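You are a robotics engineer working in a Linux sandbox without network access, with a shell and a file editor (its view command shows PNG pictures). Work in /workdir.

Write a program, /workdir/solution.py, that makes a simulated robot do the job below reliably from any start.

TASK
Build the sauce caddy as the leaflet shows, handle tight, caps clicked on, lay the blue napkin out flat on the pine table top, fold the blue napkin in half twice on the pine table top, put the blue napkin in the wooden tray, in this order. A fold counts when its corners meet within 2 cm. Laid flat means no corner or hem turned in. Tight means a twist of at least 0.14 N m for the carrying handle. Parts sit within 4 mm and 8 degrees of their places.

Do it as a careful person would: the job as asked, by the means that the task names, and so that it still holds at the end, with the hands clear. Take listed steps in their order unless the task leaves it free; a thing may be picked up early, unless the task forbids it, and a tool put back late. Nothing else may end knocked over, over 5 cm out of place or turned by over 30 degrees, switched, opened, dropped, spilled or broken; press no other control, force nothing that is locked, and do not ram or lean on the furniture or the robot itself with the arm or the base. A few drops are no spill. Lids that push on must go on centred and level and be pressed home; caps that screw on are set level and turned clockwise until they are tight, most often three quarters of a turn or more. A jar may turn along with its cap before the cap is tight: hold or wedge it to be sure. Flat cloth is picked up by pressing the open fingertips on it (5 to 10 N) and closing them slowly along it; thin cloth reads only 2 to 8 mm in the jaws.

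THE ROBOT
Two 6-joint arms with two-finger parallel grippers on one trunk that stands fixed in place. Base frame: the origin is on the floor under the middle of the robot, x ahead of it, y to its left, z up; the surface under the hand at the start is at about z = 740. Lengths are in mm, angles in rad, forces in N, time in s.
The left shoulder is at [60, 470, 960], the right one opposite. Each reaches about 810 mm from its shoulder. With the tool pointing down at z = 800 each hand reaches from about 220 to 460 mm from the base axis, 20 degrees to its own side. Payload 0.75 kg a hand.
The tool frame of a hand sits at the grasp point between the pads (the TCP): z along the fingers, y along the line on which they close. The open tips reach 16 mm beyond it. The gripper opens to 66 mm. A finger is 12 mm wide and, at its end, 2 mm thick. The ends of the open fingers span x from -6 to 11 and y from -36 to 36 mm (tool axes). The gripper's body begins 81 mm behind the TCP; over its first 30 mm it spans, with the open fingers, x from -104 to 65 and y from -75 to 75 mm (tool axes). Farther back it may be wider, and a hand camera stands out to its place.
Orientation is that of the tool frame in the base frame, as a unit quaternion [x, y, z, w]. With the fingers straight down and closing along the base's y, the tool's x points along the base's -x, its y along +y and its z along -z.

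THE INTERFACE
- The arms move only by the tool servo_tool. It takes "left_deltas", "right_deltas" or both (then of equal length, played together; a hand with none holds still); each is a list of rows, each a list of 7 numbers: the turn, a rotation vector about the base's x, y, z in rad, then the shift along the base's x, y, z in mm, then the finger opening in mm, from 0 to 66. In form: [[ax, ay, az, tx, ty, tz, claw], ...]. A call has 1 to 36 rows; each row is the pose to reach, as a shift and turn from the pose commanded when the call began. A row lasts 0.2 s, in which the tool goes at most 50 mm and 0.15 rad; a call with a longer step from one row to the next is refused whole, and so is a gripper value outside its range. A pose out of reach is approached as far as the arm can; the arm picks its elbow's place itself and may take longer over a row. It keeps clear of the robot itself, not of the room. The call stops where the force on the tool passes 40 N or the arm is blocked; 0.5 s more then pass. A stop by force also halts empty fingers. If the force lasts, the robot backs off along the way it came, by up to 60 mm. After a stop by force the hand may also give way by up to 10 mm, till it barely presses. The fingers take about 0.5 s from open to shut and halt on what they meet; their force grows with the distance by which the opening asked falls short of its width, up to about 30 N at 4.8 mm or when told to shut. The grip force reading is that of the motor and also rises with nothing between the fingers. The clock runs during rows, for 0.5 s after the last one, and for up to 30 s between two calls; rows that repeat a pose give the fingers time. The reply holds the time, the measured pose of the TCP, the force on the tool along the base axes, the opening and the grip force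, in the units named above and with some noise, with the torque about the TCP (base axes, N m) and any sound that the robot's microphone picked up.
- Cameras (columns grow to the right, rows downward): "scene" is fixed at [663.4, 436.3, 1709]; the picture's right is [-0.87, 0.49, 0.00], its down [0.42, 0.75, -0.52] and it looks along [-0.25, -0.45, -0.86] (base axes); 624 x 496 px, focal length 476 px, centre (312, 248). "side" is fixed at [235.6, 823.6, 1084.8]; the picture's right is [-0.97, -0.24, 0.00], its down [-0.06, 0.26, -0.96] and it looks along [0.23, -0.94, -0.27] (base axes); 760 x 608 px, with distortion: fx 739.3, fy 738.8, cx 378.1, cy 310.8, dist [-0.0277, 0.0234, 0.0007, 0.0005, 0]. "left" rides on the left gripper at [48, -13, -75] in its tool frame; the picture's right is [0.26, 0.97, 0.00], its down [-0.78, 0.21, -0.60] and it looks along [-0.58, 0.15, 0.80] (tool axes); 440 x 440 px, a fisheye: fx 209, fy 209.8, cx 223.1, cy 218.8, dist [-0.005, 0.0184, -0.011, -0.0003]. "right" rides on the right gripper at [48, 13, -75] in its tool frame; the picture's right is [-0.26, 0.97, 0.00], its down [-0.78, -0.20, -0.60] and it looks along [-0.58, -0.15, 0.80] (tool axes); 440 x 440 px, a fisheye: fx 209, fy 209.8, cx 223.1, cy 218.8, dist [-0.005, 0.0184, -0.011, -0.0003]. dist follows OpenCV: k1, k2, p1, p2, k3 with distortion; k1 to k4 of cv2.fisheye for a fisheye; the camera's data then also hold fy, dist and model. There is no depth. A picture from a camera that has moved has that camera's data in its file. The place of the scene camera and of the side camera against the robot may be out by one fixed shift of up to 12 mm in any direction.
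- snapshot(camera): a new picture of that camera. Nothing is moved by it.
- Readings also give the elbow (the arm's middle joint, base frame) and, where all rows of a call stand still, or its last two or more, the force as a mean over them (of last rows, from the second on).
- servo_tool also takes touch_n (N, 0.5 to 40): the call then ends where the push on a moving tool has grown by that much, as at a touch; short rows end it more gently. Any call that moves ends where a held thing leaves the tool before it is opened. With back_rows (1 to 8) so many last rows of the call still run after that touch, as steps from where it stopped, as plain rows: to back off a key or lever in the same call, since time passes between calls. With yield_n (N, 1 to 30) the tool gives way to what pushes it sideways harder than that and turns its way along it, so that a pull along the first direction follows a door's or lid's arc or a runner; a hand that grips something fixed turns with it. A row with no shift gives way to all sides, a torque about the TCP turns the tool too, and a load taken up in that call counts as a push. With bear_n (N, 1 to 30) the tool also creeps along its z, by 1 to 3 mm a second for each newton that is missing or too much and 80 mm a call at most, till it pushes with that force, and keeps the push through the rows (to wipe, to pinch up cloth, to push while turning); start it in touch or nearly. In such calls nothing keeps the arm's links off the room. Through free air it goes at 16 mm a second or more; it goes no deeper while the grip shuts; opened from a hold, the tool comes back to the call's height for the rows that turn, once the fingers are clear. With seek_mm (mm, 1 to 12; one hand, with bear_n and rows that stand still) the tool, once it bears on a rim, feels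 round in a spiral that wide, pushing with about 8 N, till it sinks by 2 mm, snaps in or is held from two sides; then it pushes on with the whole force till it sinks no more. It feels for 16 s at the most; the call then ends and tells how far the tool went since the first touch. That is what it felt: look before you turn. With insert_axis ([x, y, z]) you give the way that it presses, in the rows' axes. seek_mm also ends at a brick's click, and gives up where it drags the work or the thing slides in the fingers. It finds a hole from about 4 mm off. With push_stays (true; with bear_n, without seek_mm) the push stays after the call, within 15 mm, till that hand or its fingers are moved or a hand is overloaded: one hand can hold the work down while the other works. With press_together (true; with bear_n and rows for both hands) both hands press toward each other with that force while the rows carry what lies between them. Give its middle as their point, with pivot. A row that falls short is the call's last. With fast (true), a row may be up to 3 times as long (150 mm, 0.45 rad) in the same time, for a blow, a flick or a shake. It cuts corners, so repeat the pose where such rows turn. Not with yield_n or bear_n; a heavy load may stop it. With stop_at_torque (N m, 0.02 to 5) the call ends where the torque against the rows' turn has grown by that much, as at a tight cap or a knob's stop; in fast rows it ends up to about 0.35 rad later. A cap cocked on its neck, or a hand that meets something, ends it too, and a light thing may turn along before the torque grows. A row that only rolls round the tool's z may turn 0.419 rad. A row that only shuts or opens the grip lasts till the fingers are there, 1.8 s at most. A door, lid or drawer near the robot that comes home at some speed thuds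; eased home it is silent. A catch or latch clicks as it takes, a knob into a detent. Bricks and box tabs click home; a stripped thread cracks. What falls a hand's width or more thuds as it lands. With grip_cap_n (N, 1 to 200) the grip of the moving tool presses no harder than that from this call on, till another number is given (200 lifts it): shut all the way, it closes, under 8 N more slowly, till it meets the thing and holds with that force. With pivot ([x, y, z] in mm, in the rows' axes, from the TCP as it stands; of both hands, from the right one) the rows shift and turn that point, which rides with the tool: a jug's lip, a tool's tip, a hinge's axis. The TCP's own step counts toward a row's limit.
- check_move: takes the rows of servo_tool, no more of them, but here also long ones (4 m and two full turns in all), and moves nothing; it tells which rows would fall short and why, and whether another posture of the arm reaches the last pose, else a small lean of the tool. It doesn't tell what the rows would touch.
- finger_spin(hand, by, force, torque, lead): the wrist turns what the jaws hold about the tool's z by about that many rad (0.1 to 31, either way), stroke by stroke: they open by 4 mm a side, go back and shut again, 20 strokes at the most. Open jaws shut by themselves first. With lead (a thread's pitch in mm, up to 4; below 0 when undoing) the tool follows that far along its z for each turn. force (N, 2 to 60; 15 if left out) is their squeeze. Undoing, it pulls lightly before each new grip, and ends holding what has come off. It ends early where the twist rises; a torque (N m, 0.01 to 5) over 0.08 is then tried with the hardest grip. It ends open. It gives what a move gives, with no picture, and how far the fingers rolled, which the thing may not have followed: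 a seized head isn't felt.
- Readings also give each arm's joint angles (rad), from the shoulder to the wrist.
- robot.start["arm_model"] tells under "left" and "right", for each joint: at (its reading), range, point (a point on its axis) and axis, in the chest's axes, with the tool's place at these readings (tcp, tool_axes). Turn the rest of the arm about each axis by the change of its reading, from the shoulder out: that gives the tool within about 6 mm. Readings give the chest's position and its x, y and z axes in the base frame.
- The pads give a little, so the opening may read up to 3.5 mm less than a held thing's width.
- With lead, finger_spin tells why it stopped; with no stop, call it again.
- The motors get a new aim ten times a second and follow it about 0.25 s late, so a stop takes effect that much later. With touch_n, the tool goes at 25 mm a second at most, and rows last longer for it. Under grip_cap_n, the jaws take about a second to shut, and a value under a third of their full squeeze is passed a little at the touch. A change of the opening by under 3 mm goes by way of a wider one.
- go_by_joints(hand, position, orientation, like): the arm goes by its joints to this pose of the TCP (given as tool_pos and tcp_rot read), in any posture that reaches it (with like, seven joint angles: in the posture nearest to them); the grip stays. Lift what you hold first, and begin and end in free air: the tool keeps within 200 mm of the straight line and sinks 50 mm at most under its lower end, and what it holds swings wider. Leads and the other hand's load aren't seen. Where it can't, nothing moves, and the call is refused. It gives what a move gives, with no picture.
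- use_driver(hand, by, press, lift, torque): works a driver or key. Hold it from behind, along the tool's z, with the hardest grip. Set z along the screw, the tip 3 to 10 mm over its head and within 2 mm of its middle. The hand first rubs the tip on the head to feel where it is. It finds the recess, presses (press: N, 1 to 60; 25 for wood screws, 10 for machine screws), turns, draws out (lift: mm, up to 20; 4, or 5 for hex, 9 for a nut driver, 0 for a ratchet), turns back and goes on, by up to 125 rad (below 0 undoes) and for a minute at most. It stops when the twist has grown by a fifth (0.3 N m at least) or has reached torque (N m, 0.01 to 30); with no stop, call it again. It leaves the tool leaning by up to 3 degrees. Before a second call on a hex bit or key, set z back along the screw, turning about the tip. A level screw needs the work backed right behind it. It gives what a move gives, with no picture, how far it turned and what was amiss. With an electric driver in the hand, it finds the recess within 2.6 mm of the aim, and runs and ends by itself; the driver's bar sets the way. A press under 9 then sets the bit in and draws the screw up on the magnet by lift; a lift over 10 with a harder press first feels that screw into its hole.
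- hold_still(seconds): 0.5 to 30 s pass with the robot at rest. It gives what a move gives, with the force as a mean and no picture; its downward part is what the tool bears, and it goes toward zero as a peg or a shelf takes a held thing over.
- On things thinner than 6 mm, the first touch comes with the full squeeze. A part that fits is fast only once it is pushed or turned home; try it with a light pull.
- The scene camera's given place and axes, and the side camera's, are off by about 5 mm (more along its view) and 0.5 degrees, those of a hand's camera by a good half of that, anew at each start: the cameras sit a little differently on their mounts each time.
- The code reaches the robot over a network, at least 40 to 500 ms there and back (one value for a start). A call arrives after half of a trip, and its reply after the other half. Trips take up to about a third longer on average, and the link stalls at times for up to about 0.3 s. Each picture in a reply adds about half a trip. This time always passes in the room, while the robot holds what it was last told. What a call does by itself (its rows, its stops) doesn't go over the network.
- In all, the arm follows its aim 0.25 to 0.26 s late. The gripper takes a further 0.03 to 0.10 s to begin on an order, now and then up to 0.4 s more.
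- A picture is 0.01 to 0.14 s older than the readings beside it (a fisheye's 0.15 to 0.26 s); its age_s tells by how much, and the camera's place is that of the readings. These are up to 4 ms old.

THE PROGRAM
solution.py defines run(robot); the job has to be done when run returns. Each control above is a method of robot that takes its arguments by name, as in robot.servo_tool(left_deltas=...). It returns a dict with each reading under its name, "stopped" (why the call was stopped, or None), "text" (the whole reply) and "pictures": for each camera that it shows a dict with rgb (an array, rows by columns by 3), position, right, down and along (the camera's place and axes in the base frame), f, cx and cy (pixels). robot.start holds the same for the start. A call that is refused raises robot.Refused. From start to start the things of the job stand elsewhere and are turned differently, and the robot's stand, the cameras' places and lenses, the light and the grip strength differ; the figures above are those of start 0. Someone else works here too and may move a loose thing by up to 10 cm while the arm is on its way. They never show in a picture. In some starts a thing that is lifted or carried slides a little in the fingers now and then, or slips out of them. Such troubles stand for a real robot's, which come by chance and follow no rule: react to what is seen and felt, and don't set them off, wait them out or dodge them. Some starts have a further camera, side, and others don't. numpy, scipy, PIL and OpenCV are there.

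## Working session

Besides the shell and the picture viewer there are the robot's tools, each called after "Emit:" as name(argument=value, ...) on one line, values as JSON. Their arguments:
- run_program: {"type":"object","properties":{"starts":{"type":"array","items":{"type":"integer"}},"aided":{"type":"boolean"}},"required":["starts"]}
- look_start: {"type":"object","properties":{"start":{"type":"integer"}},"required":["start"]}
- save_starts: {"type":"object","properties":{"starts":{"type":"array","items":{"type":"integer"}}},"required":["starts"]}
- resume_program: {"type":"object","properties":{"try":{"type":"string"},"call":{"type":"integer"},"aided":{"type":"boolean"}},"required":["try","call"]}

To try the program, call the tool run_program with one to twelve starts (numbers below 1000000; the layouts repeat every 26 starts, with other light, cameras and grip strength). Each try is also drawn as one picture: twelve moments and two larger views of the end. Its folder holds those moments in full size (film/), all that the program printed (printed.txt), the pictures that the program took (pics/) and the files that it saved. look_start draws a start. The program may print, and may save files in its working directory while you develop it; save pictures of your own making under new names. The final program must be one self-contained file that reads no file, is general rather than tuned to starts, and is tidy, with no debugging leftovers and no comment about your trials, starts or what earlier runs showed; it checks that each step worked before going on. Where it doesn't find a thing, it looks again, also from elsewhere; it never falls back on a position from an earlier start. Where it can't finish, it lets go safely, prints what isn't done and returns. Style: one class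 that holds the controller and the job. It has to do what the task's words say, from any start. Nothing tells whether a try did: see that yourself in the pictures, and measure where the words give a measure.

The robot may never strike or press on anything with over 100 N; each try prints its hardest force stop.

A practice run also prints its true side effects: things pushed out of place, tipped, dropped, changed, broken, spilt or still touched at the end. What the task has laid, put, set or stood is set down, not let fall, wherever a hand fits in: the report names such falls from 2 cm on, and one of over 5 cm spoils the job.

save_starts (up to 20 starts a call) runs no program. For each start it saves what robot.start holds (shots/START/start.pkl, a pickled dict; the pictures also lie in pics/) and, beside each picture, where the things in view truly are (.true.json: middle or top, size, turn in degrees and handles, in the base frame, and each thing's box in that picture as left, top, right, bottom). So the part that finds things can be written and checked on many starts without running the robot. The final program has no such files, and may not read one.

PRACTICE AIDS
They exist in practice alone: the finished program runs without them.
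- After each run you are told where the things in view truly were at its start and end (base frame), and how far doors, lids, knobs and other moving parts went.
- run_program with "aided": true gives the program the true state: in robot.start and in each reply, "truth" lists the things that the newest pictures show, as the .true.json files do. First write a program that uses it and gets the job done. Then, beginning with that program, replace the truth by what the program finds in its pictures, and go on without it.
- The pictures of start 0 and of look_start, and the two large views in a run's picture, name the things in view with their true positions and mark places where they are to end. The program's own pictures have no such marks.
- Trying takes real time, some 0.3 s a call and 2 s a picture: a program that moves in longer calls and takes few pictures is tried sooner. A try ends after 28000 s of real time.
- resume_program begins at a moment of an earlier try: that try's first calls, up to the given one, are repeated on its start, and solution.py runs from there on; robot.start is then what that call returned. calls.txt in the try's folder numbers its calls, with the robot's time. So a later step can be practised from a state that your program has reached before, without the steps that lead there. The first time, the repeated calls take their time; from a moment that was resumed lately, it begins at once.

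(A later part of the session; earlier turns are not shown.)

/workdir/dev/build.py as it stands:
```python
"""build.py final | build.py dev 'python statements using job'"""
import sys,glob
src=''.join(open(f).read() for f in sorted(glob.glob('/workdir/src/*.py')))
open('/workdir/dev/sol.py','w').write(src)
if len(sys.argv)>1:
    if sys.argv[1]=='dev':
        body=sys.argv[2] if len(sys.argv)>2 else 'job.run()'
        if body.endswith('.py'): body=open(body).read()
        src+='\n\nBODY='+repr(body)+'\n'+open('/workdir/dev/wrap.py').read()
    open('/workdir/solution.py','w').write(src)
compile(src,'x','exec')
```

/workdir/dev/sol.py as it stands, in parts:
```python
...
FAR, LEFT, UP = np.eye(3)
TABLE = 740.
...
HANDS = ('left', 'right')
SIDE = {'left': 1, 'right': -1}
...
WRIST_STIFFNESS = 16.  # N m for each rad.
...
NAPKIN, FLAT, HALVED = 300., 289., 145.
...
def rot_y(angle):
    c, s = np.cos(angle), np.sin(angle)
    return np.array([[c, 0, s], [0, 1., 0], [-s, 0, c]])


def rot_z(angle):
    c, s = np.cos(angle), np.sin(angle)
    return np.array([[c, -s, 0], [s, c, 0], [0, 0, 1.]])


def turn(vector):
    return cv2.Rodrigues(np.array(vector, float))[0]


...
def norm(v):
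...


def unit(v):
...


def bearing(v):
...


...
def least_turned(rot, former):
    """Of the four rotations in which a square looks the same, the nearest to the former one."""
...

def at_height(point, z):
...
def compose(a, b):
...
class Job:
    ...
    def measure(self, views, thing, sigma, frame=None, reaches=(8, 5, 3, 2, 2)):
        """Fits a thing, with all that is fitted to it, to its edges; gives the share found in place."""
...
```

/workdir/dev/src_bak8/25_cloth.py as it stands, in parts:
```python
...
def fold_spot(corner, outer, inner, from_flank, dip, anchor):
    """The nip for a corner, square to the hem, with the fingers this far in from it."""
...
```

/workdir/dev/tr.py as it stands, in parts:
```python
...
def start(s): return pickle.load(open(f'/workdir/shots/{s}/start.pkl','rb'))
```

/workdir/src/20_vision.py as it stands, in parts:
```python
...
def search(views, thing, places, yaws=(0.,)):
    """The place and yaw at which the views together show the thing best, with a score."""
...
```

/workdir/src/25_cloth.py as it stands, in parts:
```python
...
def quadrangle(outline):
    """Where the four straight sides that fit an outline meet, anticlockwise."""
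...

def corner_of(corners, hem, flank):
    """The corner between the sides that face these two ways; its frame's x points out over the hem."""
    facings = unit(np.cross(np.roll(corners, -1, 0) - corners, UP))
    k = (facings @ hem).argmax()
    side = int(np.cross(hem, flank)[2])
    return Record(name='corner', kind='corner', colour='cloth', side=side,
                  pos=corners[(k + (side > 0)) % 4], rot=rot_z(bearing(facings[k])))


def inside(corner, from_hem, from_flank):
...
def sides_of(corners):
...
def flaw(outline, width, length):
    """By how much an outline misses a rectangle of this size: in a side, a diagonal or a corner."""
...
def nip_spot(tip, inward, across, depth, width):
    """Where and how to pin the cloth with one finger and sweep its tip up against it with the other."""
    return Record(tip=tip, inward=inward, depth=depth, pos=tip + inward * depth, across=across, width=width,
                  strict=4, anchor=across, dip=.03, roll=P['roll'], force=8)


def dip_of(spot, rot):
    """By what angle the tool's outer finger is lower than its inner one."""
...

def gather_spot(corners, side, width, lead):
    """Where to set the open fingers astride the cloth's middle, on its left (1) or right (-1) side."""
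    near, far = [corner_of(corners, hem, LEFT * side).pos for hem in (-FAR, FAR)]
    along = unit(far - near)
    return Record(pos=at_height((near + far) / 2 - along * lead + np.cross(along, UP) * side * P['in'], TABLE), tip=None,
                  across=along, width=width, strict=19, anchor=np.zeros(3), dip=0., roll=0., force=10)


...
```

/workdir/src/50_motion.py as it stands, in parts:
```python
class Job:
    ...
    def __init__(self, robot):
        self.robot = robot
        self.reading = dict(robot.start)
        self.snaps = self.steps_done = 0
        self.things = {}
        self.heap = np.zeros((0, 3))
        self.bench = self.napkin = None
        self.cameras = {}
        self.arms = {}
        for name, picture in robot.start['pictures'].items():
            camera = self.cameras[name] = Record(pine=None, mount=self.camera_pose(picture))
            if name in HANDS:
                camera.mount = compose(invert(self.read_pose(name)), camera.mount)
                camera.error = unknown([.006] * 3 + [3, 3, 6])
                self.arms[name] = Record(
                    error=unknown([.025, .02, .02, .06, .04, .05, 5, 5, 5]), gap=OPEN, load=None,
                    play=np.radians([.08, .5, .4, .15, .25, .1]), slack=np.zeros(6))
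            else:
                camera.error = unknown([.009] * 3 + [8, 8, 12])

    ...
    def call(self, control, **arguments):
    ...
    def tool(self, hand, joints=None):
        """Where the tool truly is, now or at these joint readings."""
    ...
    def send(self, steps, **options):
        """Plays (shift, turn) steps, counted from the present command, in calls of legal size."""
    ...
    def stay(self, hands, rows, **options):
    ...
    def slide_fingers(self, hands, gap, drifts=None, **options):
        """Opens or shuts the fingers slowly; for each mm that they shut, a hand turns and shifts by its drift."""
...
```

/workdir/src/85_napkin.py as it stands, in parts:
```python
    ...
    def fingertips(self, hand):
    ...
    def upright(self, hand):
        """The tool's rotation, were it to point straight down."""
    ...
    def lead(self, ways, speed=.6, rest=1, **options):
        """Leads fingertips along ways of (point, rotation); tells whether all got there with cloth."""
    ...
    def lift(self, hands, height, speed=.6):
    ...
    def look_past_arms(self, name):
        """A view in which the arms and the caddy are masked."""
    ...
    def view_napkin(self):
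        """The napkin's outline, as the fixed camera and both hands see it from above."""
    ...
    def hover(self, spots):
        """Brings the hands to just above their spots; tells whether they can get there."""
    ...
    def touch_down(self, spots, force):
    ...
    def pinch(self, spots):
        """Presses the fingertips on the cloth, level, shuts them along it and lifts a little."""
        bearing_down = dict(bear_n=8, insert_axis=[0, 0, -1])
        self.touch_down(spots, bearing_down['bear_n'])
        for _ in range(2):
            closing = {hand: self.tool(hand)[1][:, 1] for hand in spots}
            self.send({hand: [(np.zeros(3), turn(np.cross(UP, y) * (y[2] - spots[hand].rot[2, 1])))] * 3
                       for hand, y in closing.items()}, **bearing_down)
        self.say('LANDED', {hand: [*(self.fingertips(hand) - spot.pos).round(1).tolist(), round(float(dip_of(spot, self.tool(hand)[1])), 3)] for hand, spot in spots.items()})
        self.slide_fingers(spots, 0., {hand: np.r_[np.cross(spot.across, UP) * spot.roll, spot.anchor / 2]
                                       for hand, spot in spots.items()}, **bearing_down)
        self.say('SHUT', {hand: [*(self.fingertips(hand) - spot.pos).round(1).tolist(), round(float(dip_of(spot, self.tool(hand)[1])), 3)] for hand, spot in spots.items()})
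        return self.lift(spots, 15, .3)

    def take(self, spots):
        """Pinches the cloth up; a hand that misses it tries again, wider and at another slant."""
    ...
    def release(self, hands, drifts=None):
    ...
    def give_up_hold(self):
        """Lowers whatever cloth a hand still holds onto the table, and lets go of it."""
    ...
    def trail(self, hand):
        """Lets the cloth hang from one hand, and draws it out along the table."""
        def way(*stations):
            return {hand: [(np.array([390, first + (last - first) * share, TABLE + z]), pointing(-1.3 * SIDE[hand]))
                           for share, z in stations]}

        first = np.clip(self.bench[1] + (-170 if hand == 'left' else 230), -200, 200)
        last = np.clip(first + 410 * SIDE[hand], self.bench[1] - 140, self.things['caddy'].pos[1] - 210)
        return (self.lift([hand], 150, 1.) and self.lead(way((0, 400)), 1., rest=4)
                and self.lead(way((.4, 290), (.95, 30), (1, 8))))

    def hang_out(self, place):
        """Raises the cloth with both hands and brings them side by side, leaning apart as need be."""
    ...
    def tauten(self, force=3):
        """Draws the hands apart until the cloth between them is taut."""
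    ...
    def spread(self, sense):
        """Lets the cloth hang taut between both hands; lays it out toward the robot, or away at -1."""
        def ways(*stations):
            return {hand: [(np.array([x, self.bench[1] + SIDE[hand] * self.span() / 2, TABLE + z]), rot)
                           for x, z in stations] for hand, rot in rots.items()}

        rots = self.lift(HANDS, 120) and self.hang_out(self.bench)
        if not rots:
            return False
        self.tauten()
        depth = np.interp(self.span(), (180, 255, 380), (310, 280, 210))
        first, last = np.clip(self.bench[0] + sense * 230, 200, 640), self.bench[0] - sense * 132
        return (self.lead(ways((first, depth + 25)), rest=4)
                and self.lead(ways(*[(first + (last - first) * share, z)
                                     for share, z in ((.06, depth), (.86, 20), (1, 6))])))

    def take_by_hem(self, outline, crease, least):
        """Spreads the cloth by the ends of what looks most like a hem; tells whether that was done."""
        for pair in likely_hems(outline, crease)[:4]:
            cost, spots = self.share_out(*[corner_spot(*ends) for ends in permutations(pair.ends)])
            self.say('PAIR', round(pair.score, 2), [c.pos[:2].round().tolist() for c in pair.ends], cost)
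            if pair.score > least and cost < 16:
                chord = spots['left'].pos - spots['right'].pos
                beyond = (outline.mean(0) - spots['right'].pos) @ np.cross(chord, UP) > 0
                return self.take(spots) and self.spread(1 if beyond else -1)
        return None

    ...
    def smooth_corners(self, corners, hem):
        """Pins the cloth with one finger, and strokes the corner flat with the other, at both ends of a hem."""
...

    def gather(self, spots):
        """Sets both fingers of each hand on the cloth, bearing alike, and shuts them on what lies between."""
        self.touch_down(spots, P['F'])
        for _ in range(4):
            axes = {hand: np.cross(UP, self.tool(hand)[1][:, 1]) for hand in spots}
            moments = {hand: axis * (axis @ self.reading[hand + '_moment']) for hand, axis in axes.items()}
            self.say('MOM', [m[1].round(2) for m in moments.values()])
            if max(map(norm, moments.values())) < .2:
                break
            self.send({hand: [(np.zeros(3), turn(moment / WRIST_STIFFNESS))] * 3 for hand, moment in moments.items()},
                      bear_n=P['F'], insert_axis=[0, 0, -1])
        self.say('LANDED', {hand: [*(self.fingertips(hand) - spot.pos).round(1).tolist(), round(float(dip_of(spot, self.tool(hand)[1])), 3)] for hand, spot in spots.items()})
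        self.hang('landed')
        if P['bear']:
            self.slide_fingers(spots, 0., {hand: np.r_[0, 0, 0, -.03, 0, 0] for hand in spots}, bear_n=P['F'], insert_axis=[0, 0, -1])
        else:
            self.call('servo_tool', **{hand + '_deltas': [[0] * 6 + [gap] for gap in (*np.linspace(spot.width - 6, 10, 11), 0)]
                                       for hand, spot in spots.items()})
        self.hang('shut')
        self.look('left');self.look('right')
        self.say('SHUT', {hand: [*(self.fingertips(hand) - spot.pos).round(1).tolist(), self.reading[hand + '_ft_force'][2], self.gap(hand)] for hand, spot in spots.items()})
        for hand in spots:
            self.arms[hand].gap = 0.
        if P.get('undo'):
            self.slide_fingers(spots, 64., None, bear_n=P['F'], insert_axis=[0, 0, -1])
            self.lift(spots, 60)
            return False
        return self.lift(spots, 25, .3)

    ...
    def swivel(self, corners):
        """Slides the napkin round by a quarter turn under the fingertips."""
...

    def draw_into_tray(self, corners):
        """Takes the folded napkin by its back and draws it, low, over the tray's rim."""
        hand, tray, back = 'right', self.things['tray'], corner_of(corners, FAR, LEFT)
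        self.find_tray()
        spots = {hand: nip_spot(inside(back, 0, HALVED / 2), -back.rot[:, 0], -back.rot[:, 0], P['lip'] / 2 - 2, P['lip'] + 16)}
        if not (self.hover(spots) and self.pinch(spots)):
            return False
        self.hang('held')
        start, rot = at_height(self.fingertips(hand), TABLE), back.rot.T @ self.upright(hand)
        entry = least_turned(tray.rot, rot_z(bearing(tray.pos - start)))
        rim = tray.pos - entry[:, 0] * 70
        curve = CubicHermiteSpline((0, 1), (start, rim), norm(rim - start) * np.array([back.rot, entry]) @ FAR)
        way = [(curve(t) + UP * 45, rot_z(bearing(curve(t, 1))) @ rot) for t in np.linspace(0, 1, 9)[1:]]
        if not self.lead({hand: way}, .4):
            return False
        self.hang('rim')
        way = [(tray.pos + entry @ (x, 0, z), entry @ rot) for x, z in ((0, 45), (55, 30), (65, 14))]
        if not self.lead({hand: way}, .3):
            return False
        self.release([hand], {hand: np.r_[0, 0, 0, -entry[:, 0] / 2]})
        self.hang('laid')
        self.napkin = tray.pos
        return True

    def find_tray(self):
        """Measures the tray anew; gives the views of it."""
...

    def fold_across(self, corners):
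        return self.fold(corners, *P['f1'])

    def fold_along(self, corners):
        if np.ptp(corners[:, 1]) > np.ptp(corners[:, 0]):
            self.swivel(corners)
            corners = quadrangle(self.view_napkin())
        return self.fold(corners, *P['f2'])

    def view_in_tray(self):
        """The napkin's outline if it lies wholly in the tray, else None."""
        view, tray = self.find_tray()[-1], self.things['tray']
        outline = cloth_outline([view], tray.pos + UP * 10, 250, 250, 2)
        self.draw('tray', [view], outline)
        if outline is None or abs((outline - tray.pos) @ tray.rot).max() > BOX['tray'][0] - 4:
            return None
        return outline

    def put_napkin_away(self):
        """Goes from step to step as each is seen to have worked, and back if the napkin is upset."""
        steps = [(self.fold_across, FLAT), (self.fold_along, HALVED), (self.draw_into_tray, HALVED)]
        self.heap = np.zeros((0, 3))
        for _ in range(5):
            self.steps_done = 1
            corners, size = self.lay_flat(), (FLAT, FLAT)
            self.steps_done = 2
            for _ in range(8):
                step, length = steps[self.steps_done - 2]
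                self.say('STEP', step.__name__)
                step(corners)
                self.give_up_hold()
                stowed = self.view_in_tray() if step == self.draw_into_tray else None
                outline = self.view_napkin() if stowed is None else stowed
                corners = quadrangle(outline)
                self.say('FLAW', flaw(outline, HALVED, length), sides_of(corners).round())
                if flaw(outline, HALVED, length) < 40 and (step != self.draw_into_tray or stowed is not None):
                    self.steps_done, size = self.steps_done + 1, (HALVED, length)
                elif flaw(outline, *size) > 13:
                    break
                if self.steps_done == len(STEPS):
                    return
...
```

View /workdir/v/a.png

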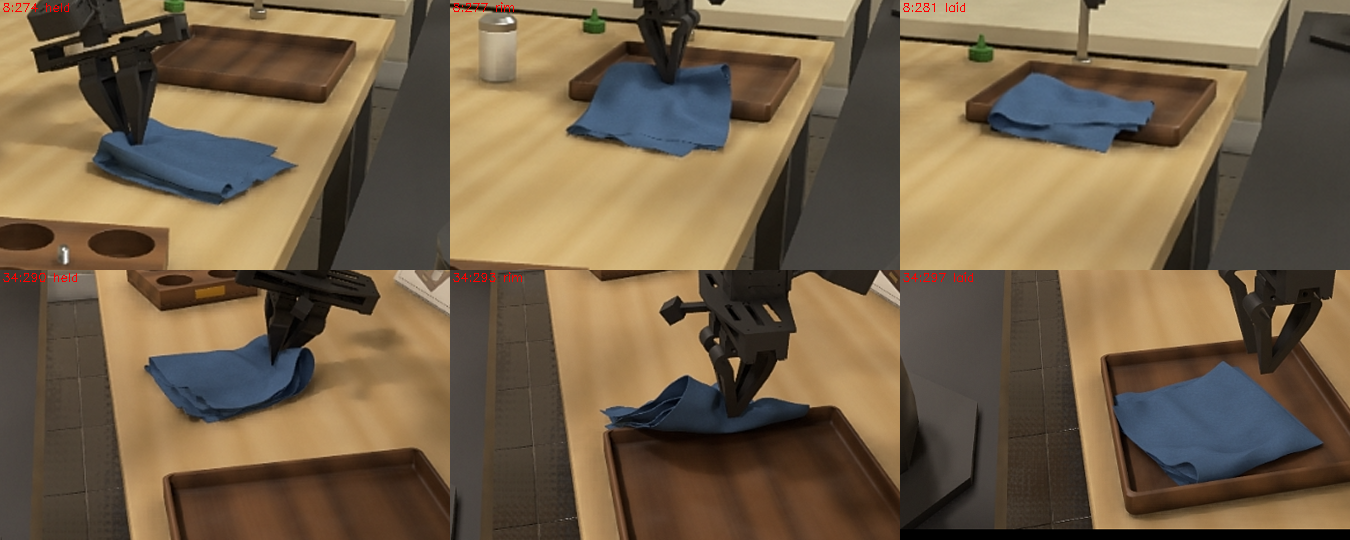

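```bash
cd /workdir/dev; cat ed.py; cp -r ../src src_bak9; sed -n 255,280p ../src/20_vision.py; python3 - <<'F'
import re
p='/workdir/src/85_napkin.py';s=open(p).read()
def fn(name,new):
    global s
    m=re.search(r'    def %s\(.*?(?=\n    def |\n    # ---)'%name,s,re.S);assert m,name
    s=s[:m.start()]+new.strip('\n')+'\n'+s[m.end():] if new else s[:m.start()]+s[m.end()+1:]
def rep(a,b):
    global s
    assert s.count(a)==1,a;s=s.replace(a,b)
fn('gather','''
    def gather(self, spots):
        """Sets both fingers of each hand on the cloth, bearing alike, and shuts them on all its layers."""
        self.touch_down(spots, 20)
        for _ in range(4):
            axes = {hand: np.cross(UP, self.tool(hand)[1][:, 1]) for hand in spots}
            moments = {hand: axis * (axis @ self.reading[hand + '_moment']) for hand, axis in axes.items()}
            self.say('MOM', [norm(m).round(2) for m in moments.values()])
            if max(map(norm, moments.values())) < .2:
                break
            self.send({hand: [(np.zeros(3), turn(moment / WRIST_STIFFNESS))] * 3 for hand, moment in moments.items()},
                      **bearing_down(20))
        self.say('LANDED', {hand: [*(self.fingertips(hand) - spot.pos).round(1).tolist(), round(float(dip_of(spot, self.tool(hand)[1])), 3)] for hand, spot in spots.items()})
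        self.hang('landed')
        self.call('servo_tool', **{hand + '_deltas': [[0] * 6 + [gap] for gap in (*np.linspace(spot.width - 6, 10, 11), 0)]
                                   for hand, spot in spots.items()})
        self.hang('shut')
        for hand in spots:
            self.arms[hand].gap = 0.
        return self.lift(spots, 25, .3)
''')
fn('fold_across','');fn('fold_along','')
fn('fold','''
    def fold_across(self, corners):
        """Takes the near corners up, lays half of the cloth out, and the other half back over it."""
        def ways(*stations):
            ends = [inside(target, P['aim'], 0) for target in targets]
            frame = (np.mean(ends, 0), rot_z(bearing(ends[0] - ends[1]) - np.pi / 2))
            half = min(span, norm(ends[0] - ends[1]) - P['narrow']) / 2
            return {hand: [compose(frame, (np.array([x, SIDE[hand] * half, z]), rots[hand]))
                           for x, z in stations] for hand in HANDS}

        if not self.take({hand: fold_spot(corner_of(corners, -FAR, LEFT * SIDE[hand])) for hand in HANDS}):
            return False
        rots = self.lift(HANDS, 120) and self.hang_out(self.bench - FAR * 150)
        if not rots:
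            return False
        self.tauten()
        span = self.span()
        for _ in range(3):
            targets = [cloth_corner(self.bench + (-110, SIDE[hand] * NAPKIN, 2), -FAR, -SIDE[hand]) for hand in HANDS]
            if not (self.lead(ways((-100, 310)), rest=3)
                    and self.lead(ways((0, 255), (125, 150), (170, 135), (135, 128)), .5, rest=2)):
                return False
            self.hang('half')
            share = self.measure_corners(targets)
            self.say('FREE', round(share, 2), norm(targets[0].pos - targets[1].pos).round())
            if share > P['share'] and abs(norm(targets[0].pos - targets[1].pos) - FLAT) < 14:
                break
        if not self.lead(ways((80, 108), (40, 72)), .35, rest=2):
            return False
        self.measure_corners(targets)
        self.hang('back')
        if not (self.lead(ways((14, 34), (3, 16)), .3, rest=2) and self.lead(ways((0, 7)), .3)):
            return False
        self.hang('down')
        self.release(HANDS, dict.fromkeys(HANDS, np.r_[0, 0, 0, FAR * P['anchor']]))
        self.hang('off')
        self.napkin = self.bench
        self.smooth_corners(quadrangle(self.view_napkin()), -FAR)
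        return True

    def measure_corners(self, corners):
        """Fits corners of the cloth to what the cameras see; gives the least share of edge found in place."""
        views = [self.look_past_arms(name) for name in ('scene', *HANDS)]
        return min([self.measure(views, corner, [0, 0, .06, 25, 25, 0], reaches=(40, 25, 14, 8, 5))
                    for corner in corners])

    def fold_along(self, corners):
        """Gathers the cloth up along its middle, so that it hangs in two halves, and lays it down so."""
        def ways(*stations):
            return {hand: [(self.bench + (x, SIDE[hand] * self.span() / 2, z), rot_y(lean) @ rot)
                           for x, z, lean in stations] for hand, rot in rots.items()}

        if np.ptp(corners[:, 1]) > np.ptp(corners[:, 0]):
            self.swivel(corners)
            corners = quadrangle(self.view_napkin())
        spots = {hand: waist_spot(corners, SIDE[hand]) for hand in HANDS}
        if not (self.hover(spots) and self.gather(spots)):
            return False
        rots = {hand: rot_z(-bearing(spot.across)) @ spot.rot for hand, spot in spots.items()}
        if not (self.lift(HANDS, 120, .5) and self.lead(ways((-60, 165, 0), (-140, 160, .1)), .5, rest=2)):
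            return False
        self.hang('hung')
        if P['taut']:
            self.tauten()
        if not self.lead(ways((-135, 140, .3), (-55, 88, .6), (20, 28, .65), (40, 13, .6)), .4):
            return False
        self.hang('down')
        self.release(HANDS, dict.fromkeys(HANDS, np.r_[0, 0, 0, -FAR / 2]))
        self.hang('off')
        self.napkin = self.bench
        return True
''')
fn('draw_into_tray','''
    def carry_to_tray(self, corners):
        """Gathers the folded napkin up near its corners, lays it in the tray and spreads it again."""
        hand, tray, corner = 'right', self.things['tray'], corner_of(corners, *P['edge'])
        self.find_tray()
        spot = gather_spot(inside(corner, *P['grip']), -corner.rot[:, 0])
        if not (self.hover({hand: spot}) and self.gather({hand: spot}) and self.lift([hand], 150, .5)):
            return False
        self.hang('hung')
        entry = least_turned(tray.rot, corner.rot)
        rot, last = entry @ corner.rot.T @ self.upright(hand), HALVED / 2 - P['grip'][0]
        way = [(tray.pos + entry @ (last - back, corner.side * (HALVED / 2 - P['grip'][1] - back / 6), z), rot)
               for back, z in ((P['back'], 175), (P['back'], P['back'] + 15), (10, 25), (0, 14))]
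        if not self.lead({hand: way[:1]}, .5, rest=3):
            return False
        self.hang('over')
        if not self.lead({hand: way[1:]}, .35):
            return False
        self.stay([hand], 6, **bearing_down(10))
        self.hang('down')
        self.slide_fingers([hand], spot.width, **bearing_down(15))
        self.lift([hand], 100, .4)
        self.hang('laid')
        self.napkin = tray.pos
        return True
''')
s=s.replace('draw_into_tray','carry_to_tray')
rep("        bearing_down = dict(bear_n=8, insert_axis=[0, 0, -1])\n        self.touch_down(spots, bearing_down['bear_n'])","        self.touch_down(spots, 8)")
s=s.replace("**bearing_down)","**bearing_down(8))")
s=re.sub(r"bear_n=(\w+), insert_axis=\[0, 0, -1\]",r"**bearing_down(\1)",s)
s=s.replace("spot.roll",".006")
rep("""                and self.lead(way((.4, 290), (.95, 30), (1, 8))))""","""                and self.lead(way((.4, 290), (.88, 65))) and self.lead(way((.95, 30), (1, 10))))""")
rep("(310, 280, 210))","(310, 280, 210))")
rep("""np.clip(self.bench[0] + sense * 230, 200, 640), self.bench[0] - sense * 132
        return (self.lead(ways((first, depth + 25)), rest=4)""","""np.clip(self.bench[0] + sense * 230, 190, 640), self.bench[0] - sense * 134 + 6
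        return (self.lead(ways((first, depth + 30)), rest=4)""")
rep("((.06, depth), (.86, 20), (1, 6))","((.03, depth + 12), (.26, depth - 35), (.92, 20), (1, 6))")
rep("""                return self.take(spots) and self.spread(1 if beyond else -1)""","""                self.sense = -self.sense if beyond else -1
                return self.take(spots) and self.spread(self.sense)""")
open(p,'w').write(s)
p='/workdir/src/50_motion.py';s=open(p).read()
rep("        self.bench = self.napkin = None\n","        self.bench = self.napkin = None\n        self.sense = -1\n");open(p,'w').write(s)
p='/workdir/src/25_cloth.py';s=open(p).read()
s=s[:s.index('def gather_spot')]+'''def fold_spot(corner):
    """The nip for a corner, square to its hem."""
    outer, inner, flank = P['nip']
    spot = nip_spot(corner.pos, unit(inside(corner, 1, 1) - inside(corner, 0, 0)), -corner.rot[:, 0], 0., inner - outer)
    spot.pos, spot.strict = inside(corner, (inner + outer) / 2, flank), 9
    return spot


def gather_spot(pos, across):
    return Record(pos=at_height(pos, TABLE), across=across, width=64., strict=19, anchor=np.zeros(3), dip=0.)


def waist_spot(corners, side):
    """Where to set the open fingers astride the cloth's middle, on its left (1) or right (-1) side."""
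    near, far = [corner_of(corners, hem, LEFT * side).pos for hem in (-FAR, FAR)]
    along = unit(far - near)
    return gather_spot((near + far) / 2 - along * 3 + np.cross(along, UP) * side * P['in'], along)


def bearing_down(force):
    return dict(bear_n=force, insert_axis=[0, 0, -1])


P = dict(depth=12., inset=24, sdip=-.02, drift=.65, aim=13, narrow=12, share=0., anchor=.4, nip=(-5., 22., 11), taut=1,
         edge=(-LEFT, -FAR), grip=(45, 55), back=100, **{'in': 18})
'''
rep(", roll=P['roll'], force=8","")
rep('''    return Record(name='corner', kind='corner', colour='cloth', side=side,
                  pos=corners[(k + (side > 0)) % 4], rot=rot_z(bearing(facings[k])))''','''    return cloth_corner(corners[(k + (side > 0)) % 4], facings[k], side)''')
rep('''def corner_of(corners, hem, flank):
    """The corner between the sides that face these two ways; its frame's x points out over the hem."""''','''def cloth_corner(pos, facing, side):
    """A corner whose frame's x points out over its hem, and whose flank is on the left (1) or right (-1)."""
    return Record(name='corner', kind='corner', colour='cloth', side=side, pos=pos, rot=rot_z(bearing(facing)))


def corner_of(corners, hem, flank):
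    """The corner between the sides that face these two ways."""''')
open(p,'w').write(s)
F
python3 build.py; cat > t.py <<'F'
#resume 056_start216 155
job.sense=-1
def do(step,c):
    job.say('STEP',step.__name__);r=step(c);job.give_up_hold();o=job.view_napkin();c=quadrangle(o)
    job.say('FLAW',flaw(o,146,290 if step==job.fold_across else 146),sides_of(c).round());return c
c=quadrangle(job.view_napkin())
c=do(job.fold_across,c)
c=do(job.fold_along,c)
job.say('STEP tray');job.carry_to_tray(c);job.give_up_hold();job.view_in_tray()
F
python3 build.py dev t.py
```

```text
import glob
def rep(a,b,n=1):
    fs=[f for f in glob.glob('/workdir/src/*.py') if a in open(f).read()]
    assert len(fs)==1,(fs,a[:80]);s=open(fs[0]).read();assert n==0 or s.count(a)==n,(s.count(a),a[:80])
    open(fs[0],'w').write(s.replace(a,b))
def span(a,z,b):
    """replace from the start of a up to (not including) z"""
    fs=[f for f in glob.glob('/workdir/src/*.py') if a in open(f).read()]
    assert len(fs)==1,(fs,a[:80]);s=open(fs[0]).read();assert s.count(a)==1,a
    i=s.index(a);k=len(s) if z is None else s.index(z,i+len(a))
    open(fs[0],'w').write(s[:i]+b+s[k:])
def fn(b):
    """replace the function or method of the same name"""
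    import re
    m=re.search(r'^( *)def (\w+)\(',b,re.M);ind,name=m.groups();a=f'\n{ind}def {name}('
    fs=[f for f in glob.glob('/workdir/src/*.py') if a in open(f).read()];assert len(fs)==1,(fs,name)
    s=open(fs[0]).read();i=s.index(a)+1
    e=re.search(r'\n\n+(?= {0,%d}\S)|\n*\Z'%len(ind),s[i:])
    open(fs[0],'w').write(s[:i]+b.strip('\n')+s[i+e.start():])


def outlines(thing, eye):
    """The thing's edges as (points, tangents, normals, material within), in its own frame."""
    if thing.kind in PROFILE:
        edge = np.array(round_outline(PROFILE[thing.kind], eye))
        if thing.fitted:
            edge = edge[:, edge[0, :, 2] + thing.pos[2] > TABLE + BOX['caddy'][2] + 2]
        if thing.kind == 'handle':
            knob = edge[0, :, 2] > 113
            return [(*edge[:, knob], 'brown'), (*edge[:, ~knob], None)]
        return [(*edge, None if thing.kind == 'salt' else thing.colour + ' tint')]
    if thing.kind == 'corner':
        hem, flank = np.array([1., 0, 0]), np.array([0., thing.side, 0])
        return [(np.outer(np.linspace(-12, -length, 20), along), np.tile(along, (20, 1)),
                 np.tile(outward, (20, 1)), thing.colour)
                for along, outward, length in ((flank, hem, 90), (hem, flank, 70))]
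    edge = box_outline(BOX[thing.kind], eye)
    if thing.kind == 'table':
        edge = edge[:, edge[2, :, 0] < .5]
    found = [(*edge, thing.colour)]
    if thing.kind == 'caddy':
        spokes = ring(1, 0, 32)
        found += [(spokes * WELL_RADIUS + (x * WELL_OFFSET, y * WELL_OFFSET, BOX['caddy'][2]),
                   np.cross(UP, spokes), spokes, 'well') for x, y in WELL_OF.values()]
    return found
```

Emit:
resume_program(try="056_start216", call=155, aided=true)

```text
start 216: the program ran to its end; ended at 561 s after 137 calls; force stops 0; side effects: none; picture: runs/078_start216/film.png
truly, at the start (base frame, mm): sauce caddy middle [387.0, 189.0, 760.0], turned 14.0 degrees; red squeeze bottle middle [521.0, 262.0, 787.0], turned -5.0 degrees; yellow squeeze bottle middle [565.0, 385.0, 787.0], turned -21.0 degrees; green squeeze bottle middle [473.0, 333.0, 787.0], turned -176.0 degrees; salt shaker middle [587.0, -340.0, 778.0], turned 22.0 degrees; carrying handle middle [523.0, -261.0, 811.0], turned -173.0 degrees; red nozzle cap middle [544.0, 456.0, 756.0], turned 23.0 degrees; yellow nozzle cap middle [427.0, 426.0, 756.0], turned -20.0 degrees; green nozzle cap middle [573.0, -16.0, 756.0], turned -116.0 degrees; blue napkin middle [447.0, -52.0, 761.0], its own corners [[450.0, -18.0, 741.0], [419.0, -131.0, 742.0], [411.0, -1.0, 741.0], [507.0, 41.0, 740.0]], 19% lying open; pine table top top [590.0, 0.0, 740.0], turned 90.0 degrees; tray top [377.0, -354.0, 745.0], turned -91.0 degrees; wooden tray middle [377.0, -354.0, 751.0], turned -91.0 degrees
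truly, at the end (base frame, mm): sauce caddy middle [387.0, 193.0, 760.0], turned 13.0 degrees; red squeeze bottle middle [521.0, 262.0, 787.0], turned -5.0 degrees; yellow squeeze bottle middle [565.0, 385.0, 787.0], turned -21.0 degrees; green squeeze bottle middle [473.0, 333.0, 787.0], turned -176.0 degrees; salt shaker middle [587.0, -340.0, 778.0], turned 22.0 degrees; carrying handle middle [429.0, -625.0, 811.0], turned 141.0 degrees; red nozzle cap middle [544.0, 456.0, 756.0], turned 23.0 degrees; yellow nozzle cap middle [427.0, 426.0, 756.0], turned -20.0 degrees; green nozzle cap middle [554.0, -627.0, 756.0], turned -99.0 degrees; blue napkin middle [397.0, -306.0, 754.0], its own corners [[330.0, -216.0, 742.0], [343.0, -236.0, 761.0], [312.0, -406.0, 750.0], [348.0, -414.0, 746.0]], 35% lying open; pine table top top [590.0, 0.0, 740.0], turned 90.0 degrees; tray top [376.0, -355.0, 745.0], turned -90.0 degrees; wooden tray middle [376.0, -355.0, 751.0], turned -90.0 degrees
```

```bash
cd /workdir/dev; sed -i 's/grep -h "SHUT/grep -h "FREE\\|FLAW\\|STEP\\|SHUT/; s/| cut -c1-210/| sed "s\/, \/,\/g; s\/  *\/ \/g" | cut -c1-200/; s/\$1 500 3/$1 400 4/' ff; MM=400 ./ff 78
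```

```text
159 t307 NAP view [[560,-207,743],[275,-192,741],[274,96,741],[566,81,754]] open 99 754.0 []
159 t307 STEP fold_across
162 t312 AIM left [-0.7 3. 0. ] -2.7 dip 0.03 27.0 0.0
163 t312 AIM right [1.3 2.9 0. ] 3.0 dip 0.03 27.0 0.0
168 t321 LANDED {'left': [-1.7,-0.8,1.5,0.032],'right': [1.3,0.9,-0.6,0.028]}
169 t328 SHUT {'left': [13.4,-2.7,1.7,0.184],'right': [15.8,1.4,-0.6,0.186]}
174 t339 HANG taut [[304,-240,811],[271,-207,1075],[270,85,1069],[282,40,779]] [] tips [ 269. 78. 1068.] [ 269. -197. 1075.] span 275.6 Fy -6.0 3.7 g 1.5 1.7
177 t347 HANG half [[298,-237,741],[457,-209,866],[458,83,866],[277,47,741]] [] tips [458. 75. 867.] [ 458. -200. 868.] span 275.1 Fy -5.9 3.4 g 1.5 1.7
180 t347 measure corner [310. 238. 742.] d [0. 0. 0.] axis [0. 0.] share 0.00 
180 t347 measure corner [ 310. -362. 742.] d [0. 0. 0.] axis [0. 0.] share 0.00 
180 t347 FREE 0.0 600.0
183 t358 HANG half [[299,-239,741],[457,-208,867],[457,82,868],[274,45,741]] [] tips [458. 75. 868.] [ 458. -199. 869.] span 274.4 Fy -5.3 2.9 g 1.5 1.7
186 t358 measure corner [310. 238. 742.] d [0. 0. 0.] axis [0. 0.] share 0.00 
186 t358 measure corner [ 310. -362. 742.] d [0. 0. 0.] axis [0. 0.] share 0.00 
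186 t358 FREE 0.0 600.0
189 t370 HANG half [[296,-236,741],[456,-208,866],[457,83,869],[274,48,741]] [] tips [458. 76. 869.] [ 457. -199. 867.] span 275.2 Fy -5.7 2.2 g 1.5 1.8
192 t370 measure corner [310. 238. 742.] d [0. 0. 0.] axis [0. 0.] share 0.00 
192 t370 measure corner [ 310. -362. 742.] d [0. 0. 0.] axis [0. 0.] share 0.00 
192 t370 FREE 0.0 600.0
196 t374 measure corner [310. 238. 742.] d [0. 0. 0.] axis [0. 0.] share 0.00 
196 t374 measure corner [ 310. -362. 742.] d [0. 0. 0.] axis [0. 0.] share 0.00 
197 t374 HANG back [[296,-236,741],[364,-208,813],[363,83,815],[274,48,741]] [] tips [363. 75. 815.] [ 365. -200. 813.] span 275.1 Fy -3.7 2.6 g 1.5 1.8
200 t380 HANG down [[284,-234,741],[321,-206,747],[322,84,748],[275,48,741]] [('10',47),('32',60)] tips [323. 76. 748.] [ 323. -199. 747.] span 275.6 Fy -1.9 1.4 g 1.5 1.8
203 t386 HANG off [[286,-233,741],[300,-202,742],[314,79,743],[275,49,741]] [('10',34),('32',49)] tips [311. 79. 843.] [ 312. -201. 847.] span 280.2 Fy -0.8 0.5 g 30.2 30.0
207 t389 NAP view [[286,-233,741],[300,-202,742],[314,79,743],[275,49,741]] open 53 759.0 [('10',34),('32',49)]
215 t406 HANG smoothed [[283,-237,743],[296,-206,742],[314,77,742],[274,50,741]] [('10',34),('32',48)] tips [286. 76. 814.] [ 292. -221. 821.] span 296.6 Fy -0.9 -0.2 g 45.9 46.2
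220 t413 NAP view [[283,-237,743],[296,-206,742],[314,77,742],[274,50,741]] open 53 760.0 [('10',34),('32',48)]
220 t413 FLAW 24.34408607583739 [294. 156. 305. 138.]
220 t413 STEP fold_along
229 t437 HANG swivelled [[582,-134,742],[549,-124,742],[262,-112,741],[288,-153,741]] [('10',34),('32',49)] tips [ 293. -121. 743.] [547. -16. 744.] span 275.2 Fy -4.5 -4.6 g 0.0 0.0
235 t448 NAP view [[580,-134,742],[547,-125,742],[262,-110,741],[288,-150,741]] open 53 760.0 [('10',34),('32',48)]
245 t467 LANDED {'left': [10.6,-14.8,5.2,0.003],'right': [6.7,5.6,3.3,0.005]}
246 t467 HANG landed [[583,-133,741],[550,-122,742],[272,-112,741],[301,-151,741]] [('10',35),('32',49)] tips [431. -27. 745.] [ 426. -115. 743.] span 87.9 Fy 4.6 -2.5 g 62.1 62.5
248 t478 HANG shut [[560,-135,741],[529,-124,742],[298,-106,741],[331,-147,741]] [('10',33),('32',53)] tips [433. -29. 745.] [ 427. -113. 744.] span 84.6 Fy 0.5 0.3 g 2.4 6.6
252 t486 HANG hung [[293,-128,768],[287,-112,798],[269,-93,780],[285,-128,800]] [('10',35),('20',44),('21',32),('30',33),('31',16),('32',43)] tips [281. -10. 898.] [ 282. -111. 903.] span 101.0 Fy -9.
254 t490 HANG taut [[291,-127,768],[286,-112,798],[269,-93,780],[284,-128,800]] [('10',34),('20',42),('21',31),('30',33),('31',16),('32',43)] tips [281. -11. 899.] [ 281. -112. 903.] span 100.4 Fy -6.
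256 t496 HANG down [[333,-129,741],[364,-124,741],[333,-102,743],[361,-136,742]] [('10',31),('20',27),('21',38),('30',29),('31',12),('32',44)] tips [462. -15. 754.] [ 463. -112. 753.] span 97.2 Fy -3.
259 t501 HANG off [[340,-127,741],[369,-123,741],[343,-101,744],[368,-135,743]] [('10',29),('20',26),('21',34),('30',29),('31',12),('32',42)] tips [474. -5. 841.] [ 477. -118. 849.] span 112.6 Fy -0.5
263 t505 NAP view [[340,-127,741],[369,-123,741],[343,-101,744],[368,-135,743]] open 26 766.0 [('10',29),('20',26),('21',34),('30',29),('31',12),('32',42)]
263 t505 FLAW 11.572465363972546 [138. 145. 145. 152.]
263 t505 STEP tray
275 t529 LANDED {'right': [5.4,7.2,1.7,0.006]}
276 t529 HANG landed [[345,-121,741],[375,-116,740],[349,-96,744],[374,-128,741]] [('10',30),('20',25),('21',33),('30',30),('31',12),('32',41)] tips [ 286. 599. 1045.] [402. -76. 742.] span 749.2 Fy 0
278 t534 HANG shut [[349,-105,742],[378,-97,740],[375,-90,778],[379,-108,745]] [('10',30),('20',47),('21',39),('30',30),('31',12),('32',38)] tips [ 286. 599. 1045.] [405. -77. 741.] span 750.6 Fy 0.0 
281 t539 HANG hung [[329,-103,741],[360,-109,745],[370,-97,940],[367,-97,876]] [('10',32),('32',64)] tips [ 286. 599. 1046.] [396. -82. 901.] span 704.6 Fy 0.0 -0.2 g 66.1 2.5
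283 t544 HANG over [[323,-215,741],[342,-236,757],[352,-297,951],[348,-294,887]] [('10',33),('32',64)] tips [ 285. 599. 1046.] [ 378. -281. 915.] span 894.5 Fy 0.2 1.8 g 66.1 2.5
286 t550 HANG down [[329,-217,742],[342,-237,761],[332,-399,784],[343,-391,745]] [('10',30),('32',41)] tips [ 285. 599. 1046.] [ 360. -385. 747.] span 1030.9 Fy 0.2 0.0 g 66.1 2.5
289 t558 HANG laid [[330,-216,742],[343,-236,761],[312,-406,750],[348,-414,746]] [('10',30),('32',37)] tips [ 285. 599. 1046.] [ 362. -385. 848.] span 1007.1 Fy -0.2 -0.5 g 66.1 63.6
292 t560 NAP tray [[330,-216,742],[343,-236,761],[312,-406,750],[348,-414,746]] open 35 786.0 [('10',30),('32',37)]Traceback (most recent call last):
  File "<stdin>", line 3, in <module>
    return _nx.concatenate(arrs, 1, dtype=dtype, casting=casting)
           ~~~~~~~~~~~~~~~^^^^^^^^^^^^^^^^^^^^^^^^^^^^^^^^^^^^^^^
ValueError: all the input array dimensions except for the concatenation axis must match exactly, but along dimension 0, the array at index 0 has size 1440 and the array at index 1 has size 1200
```

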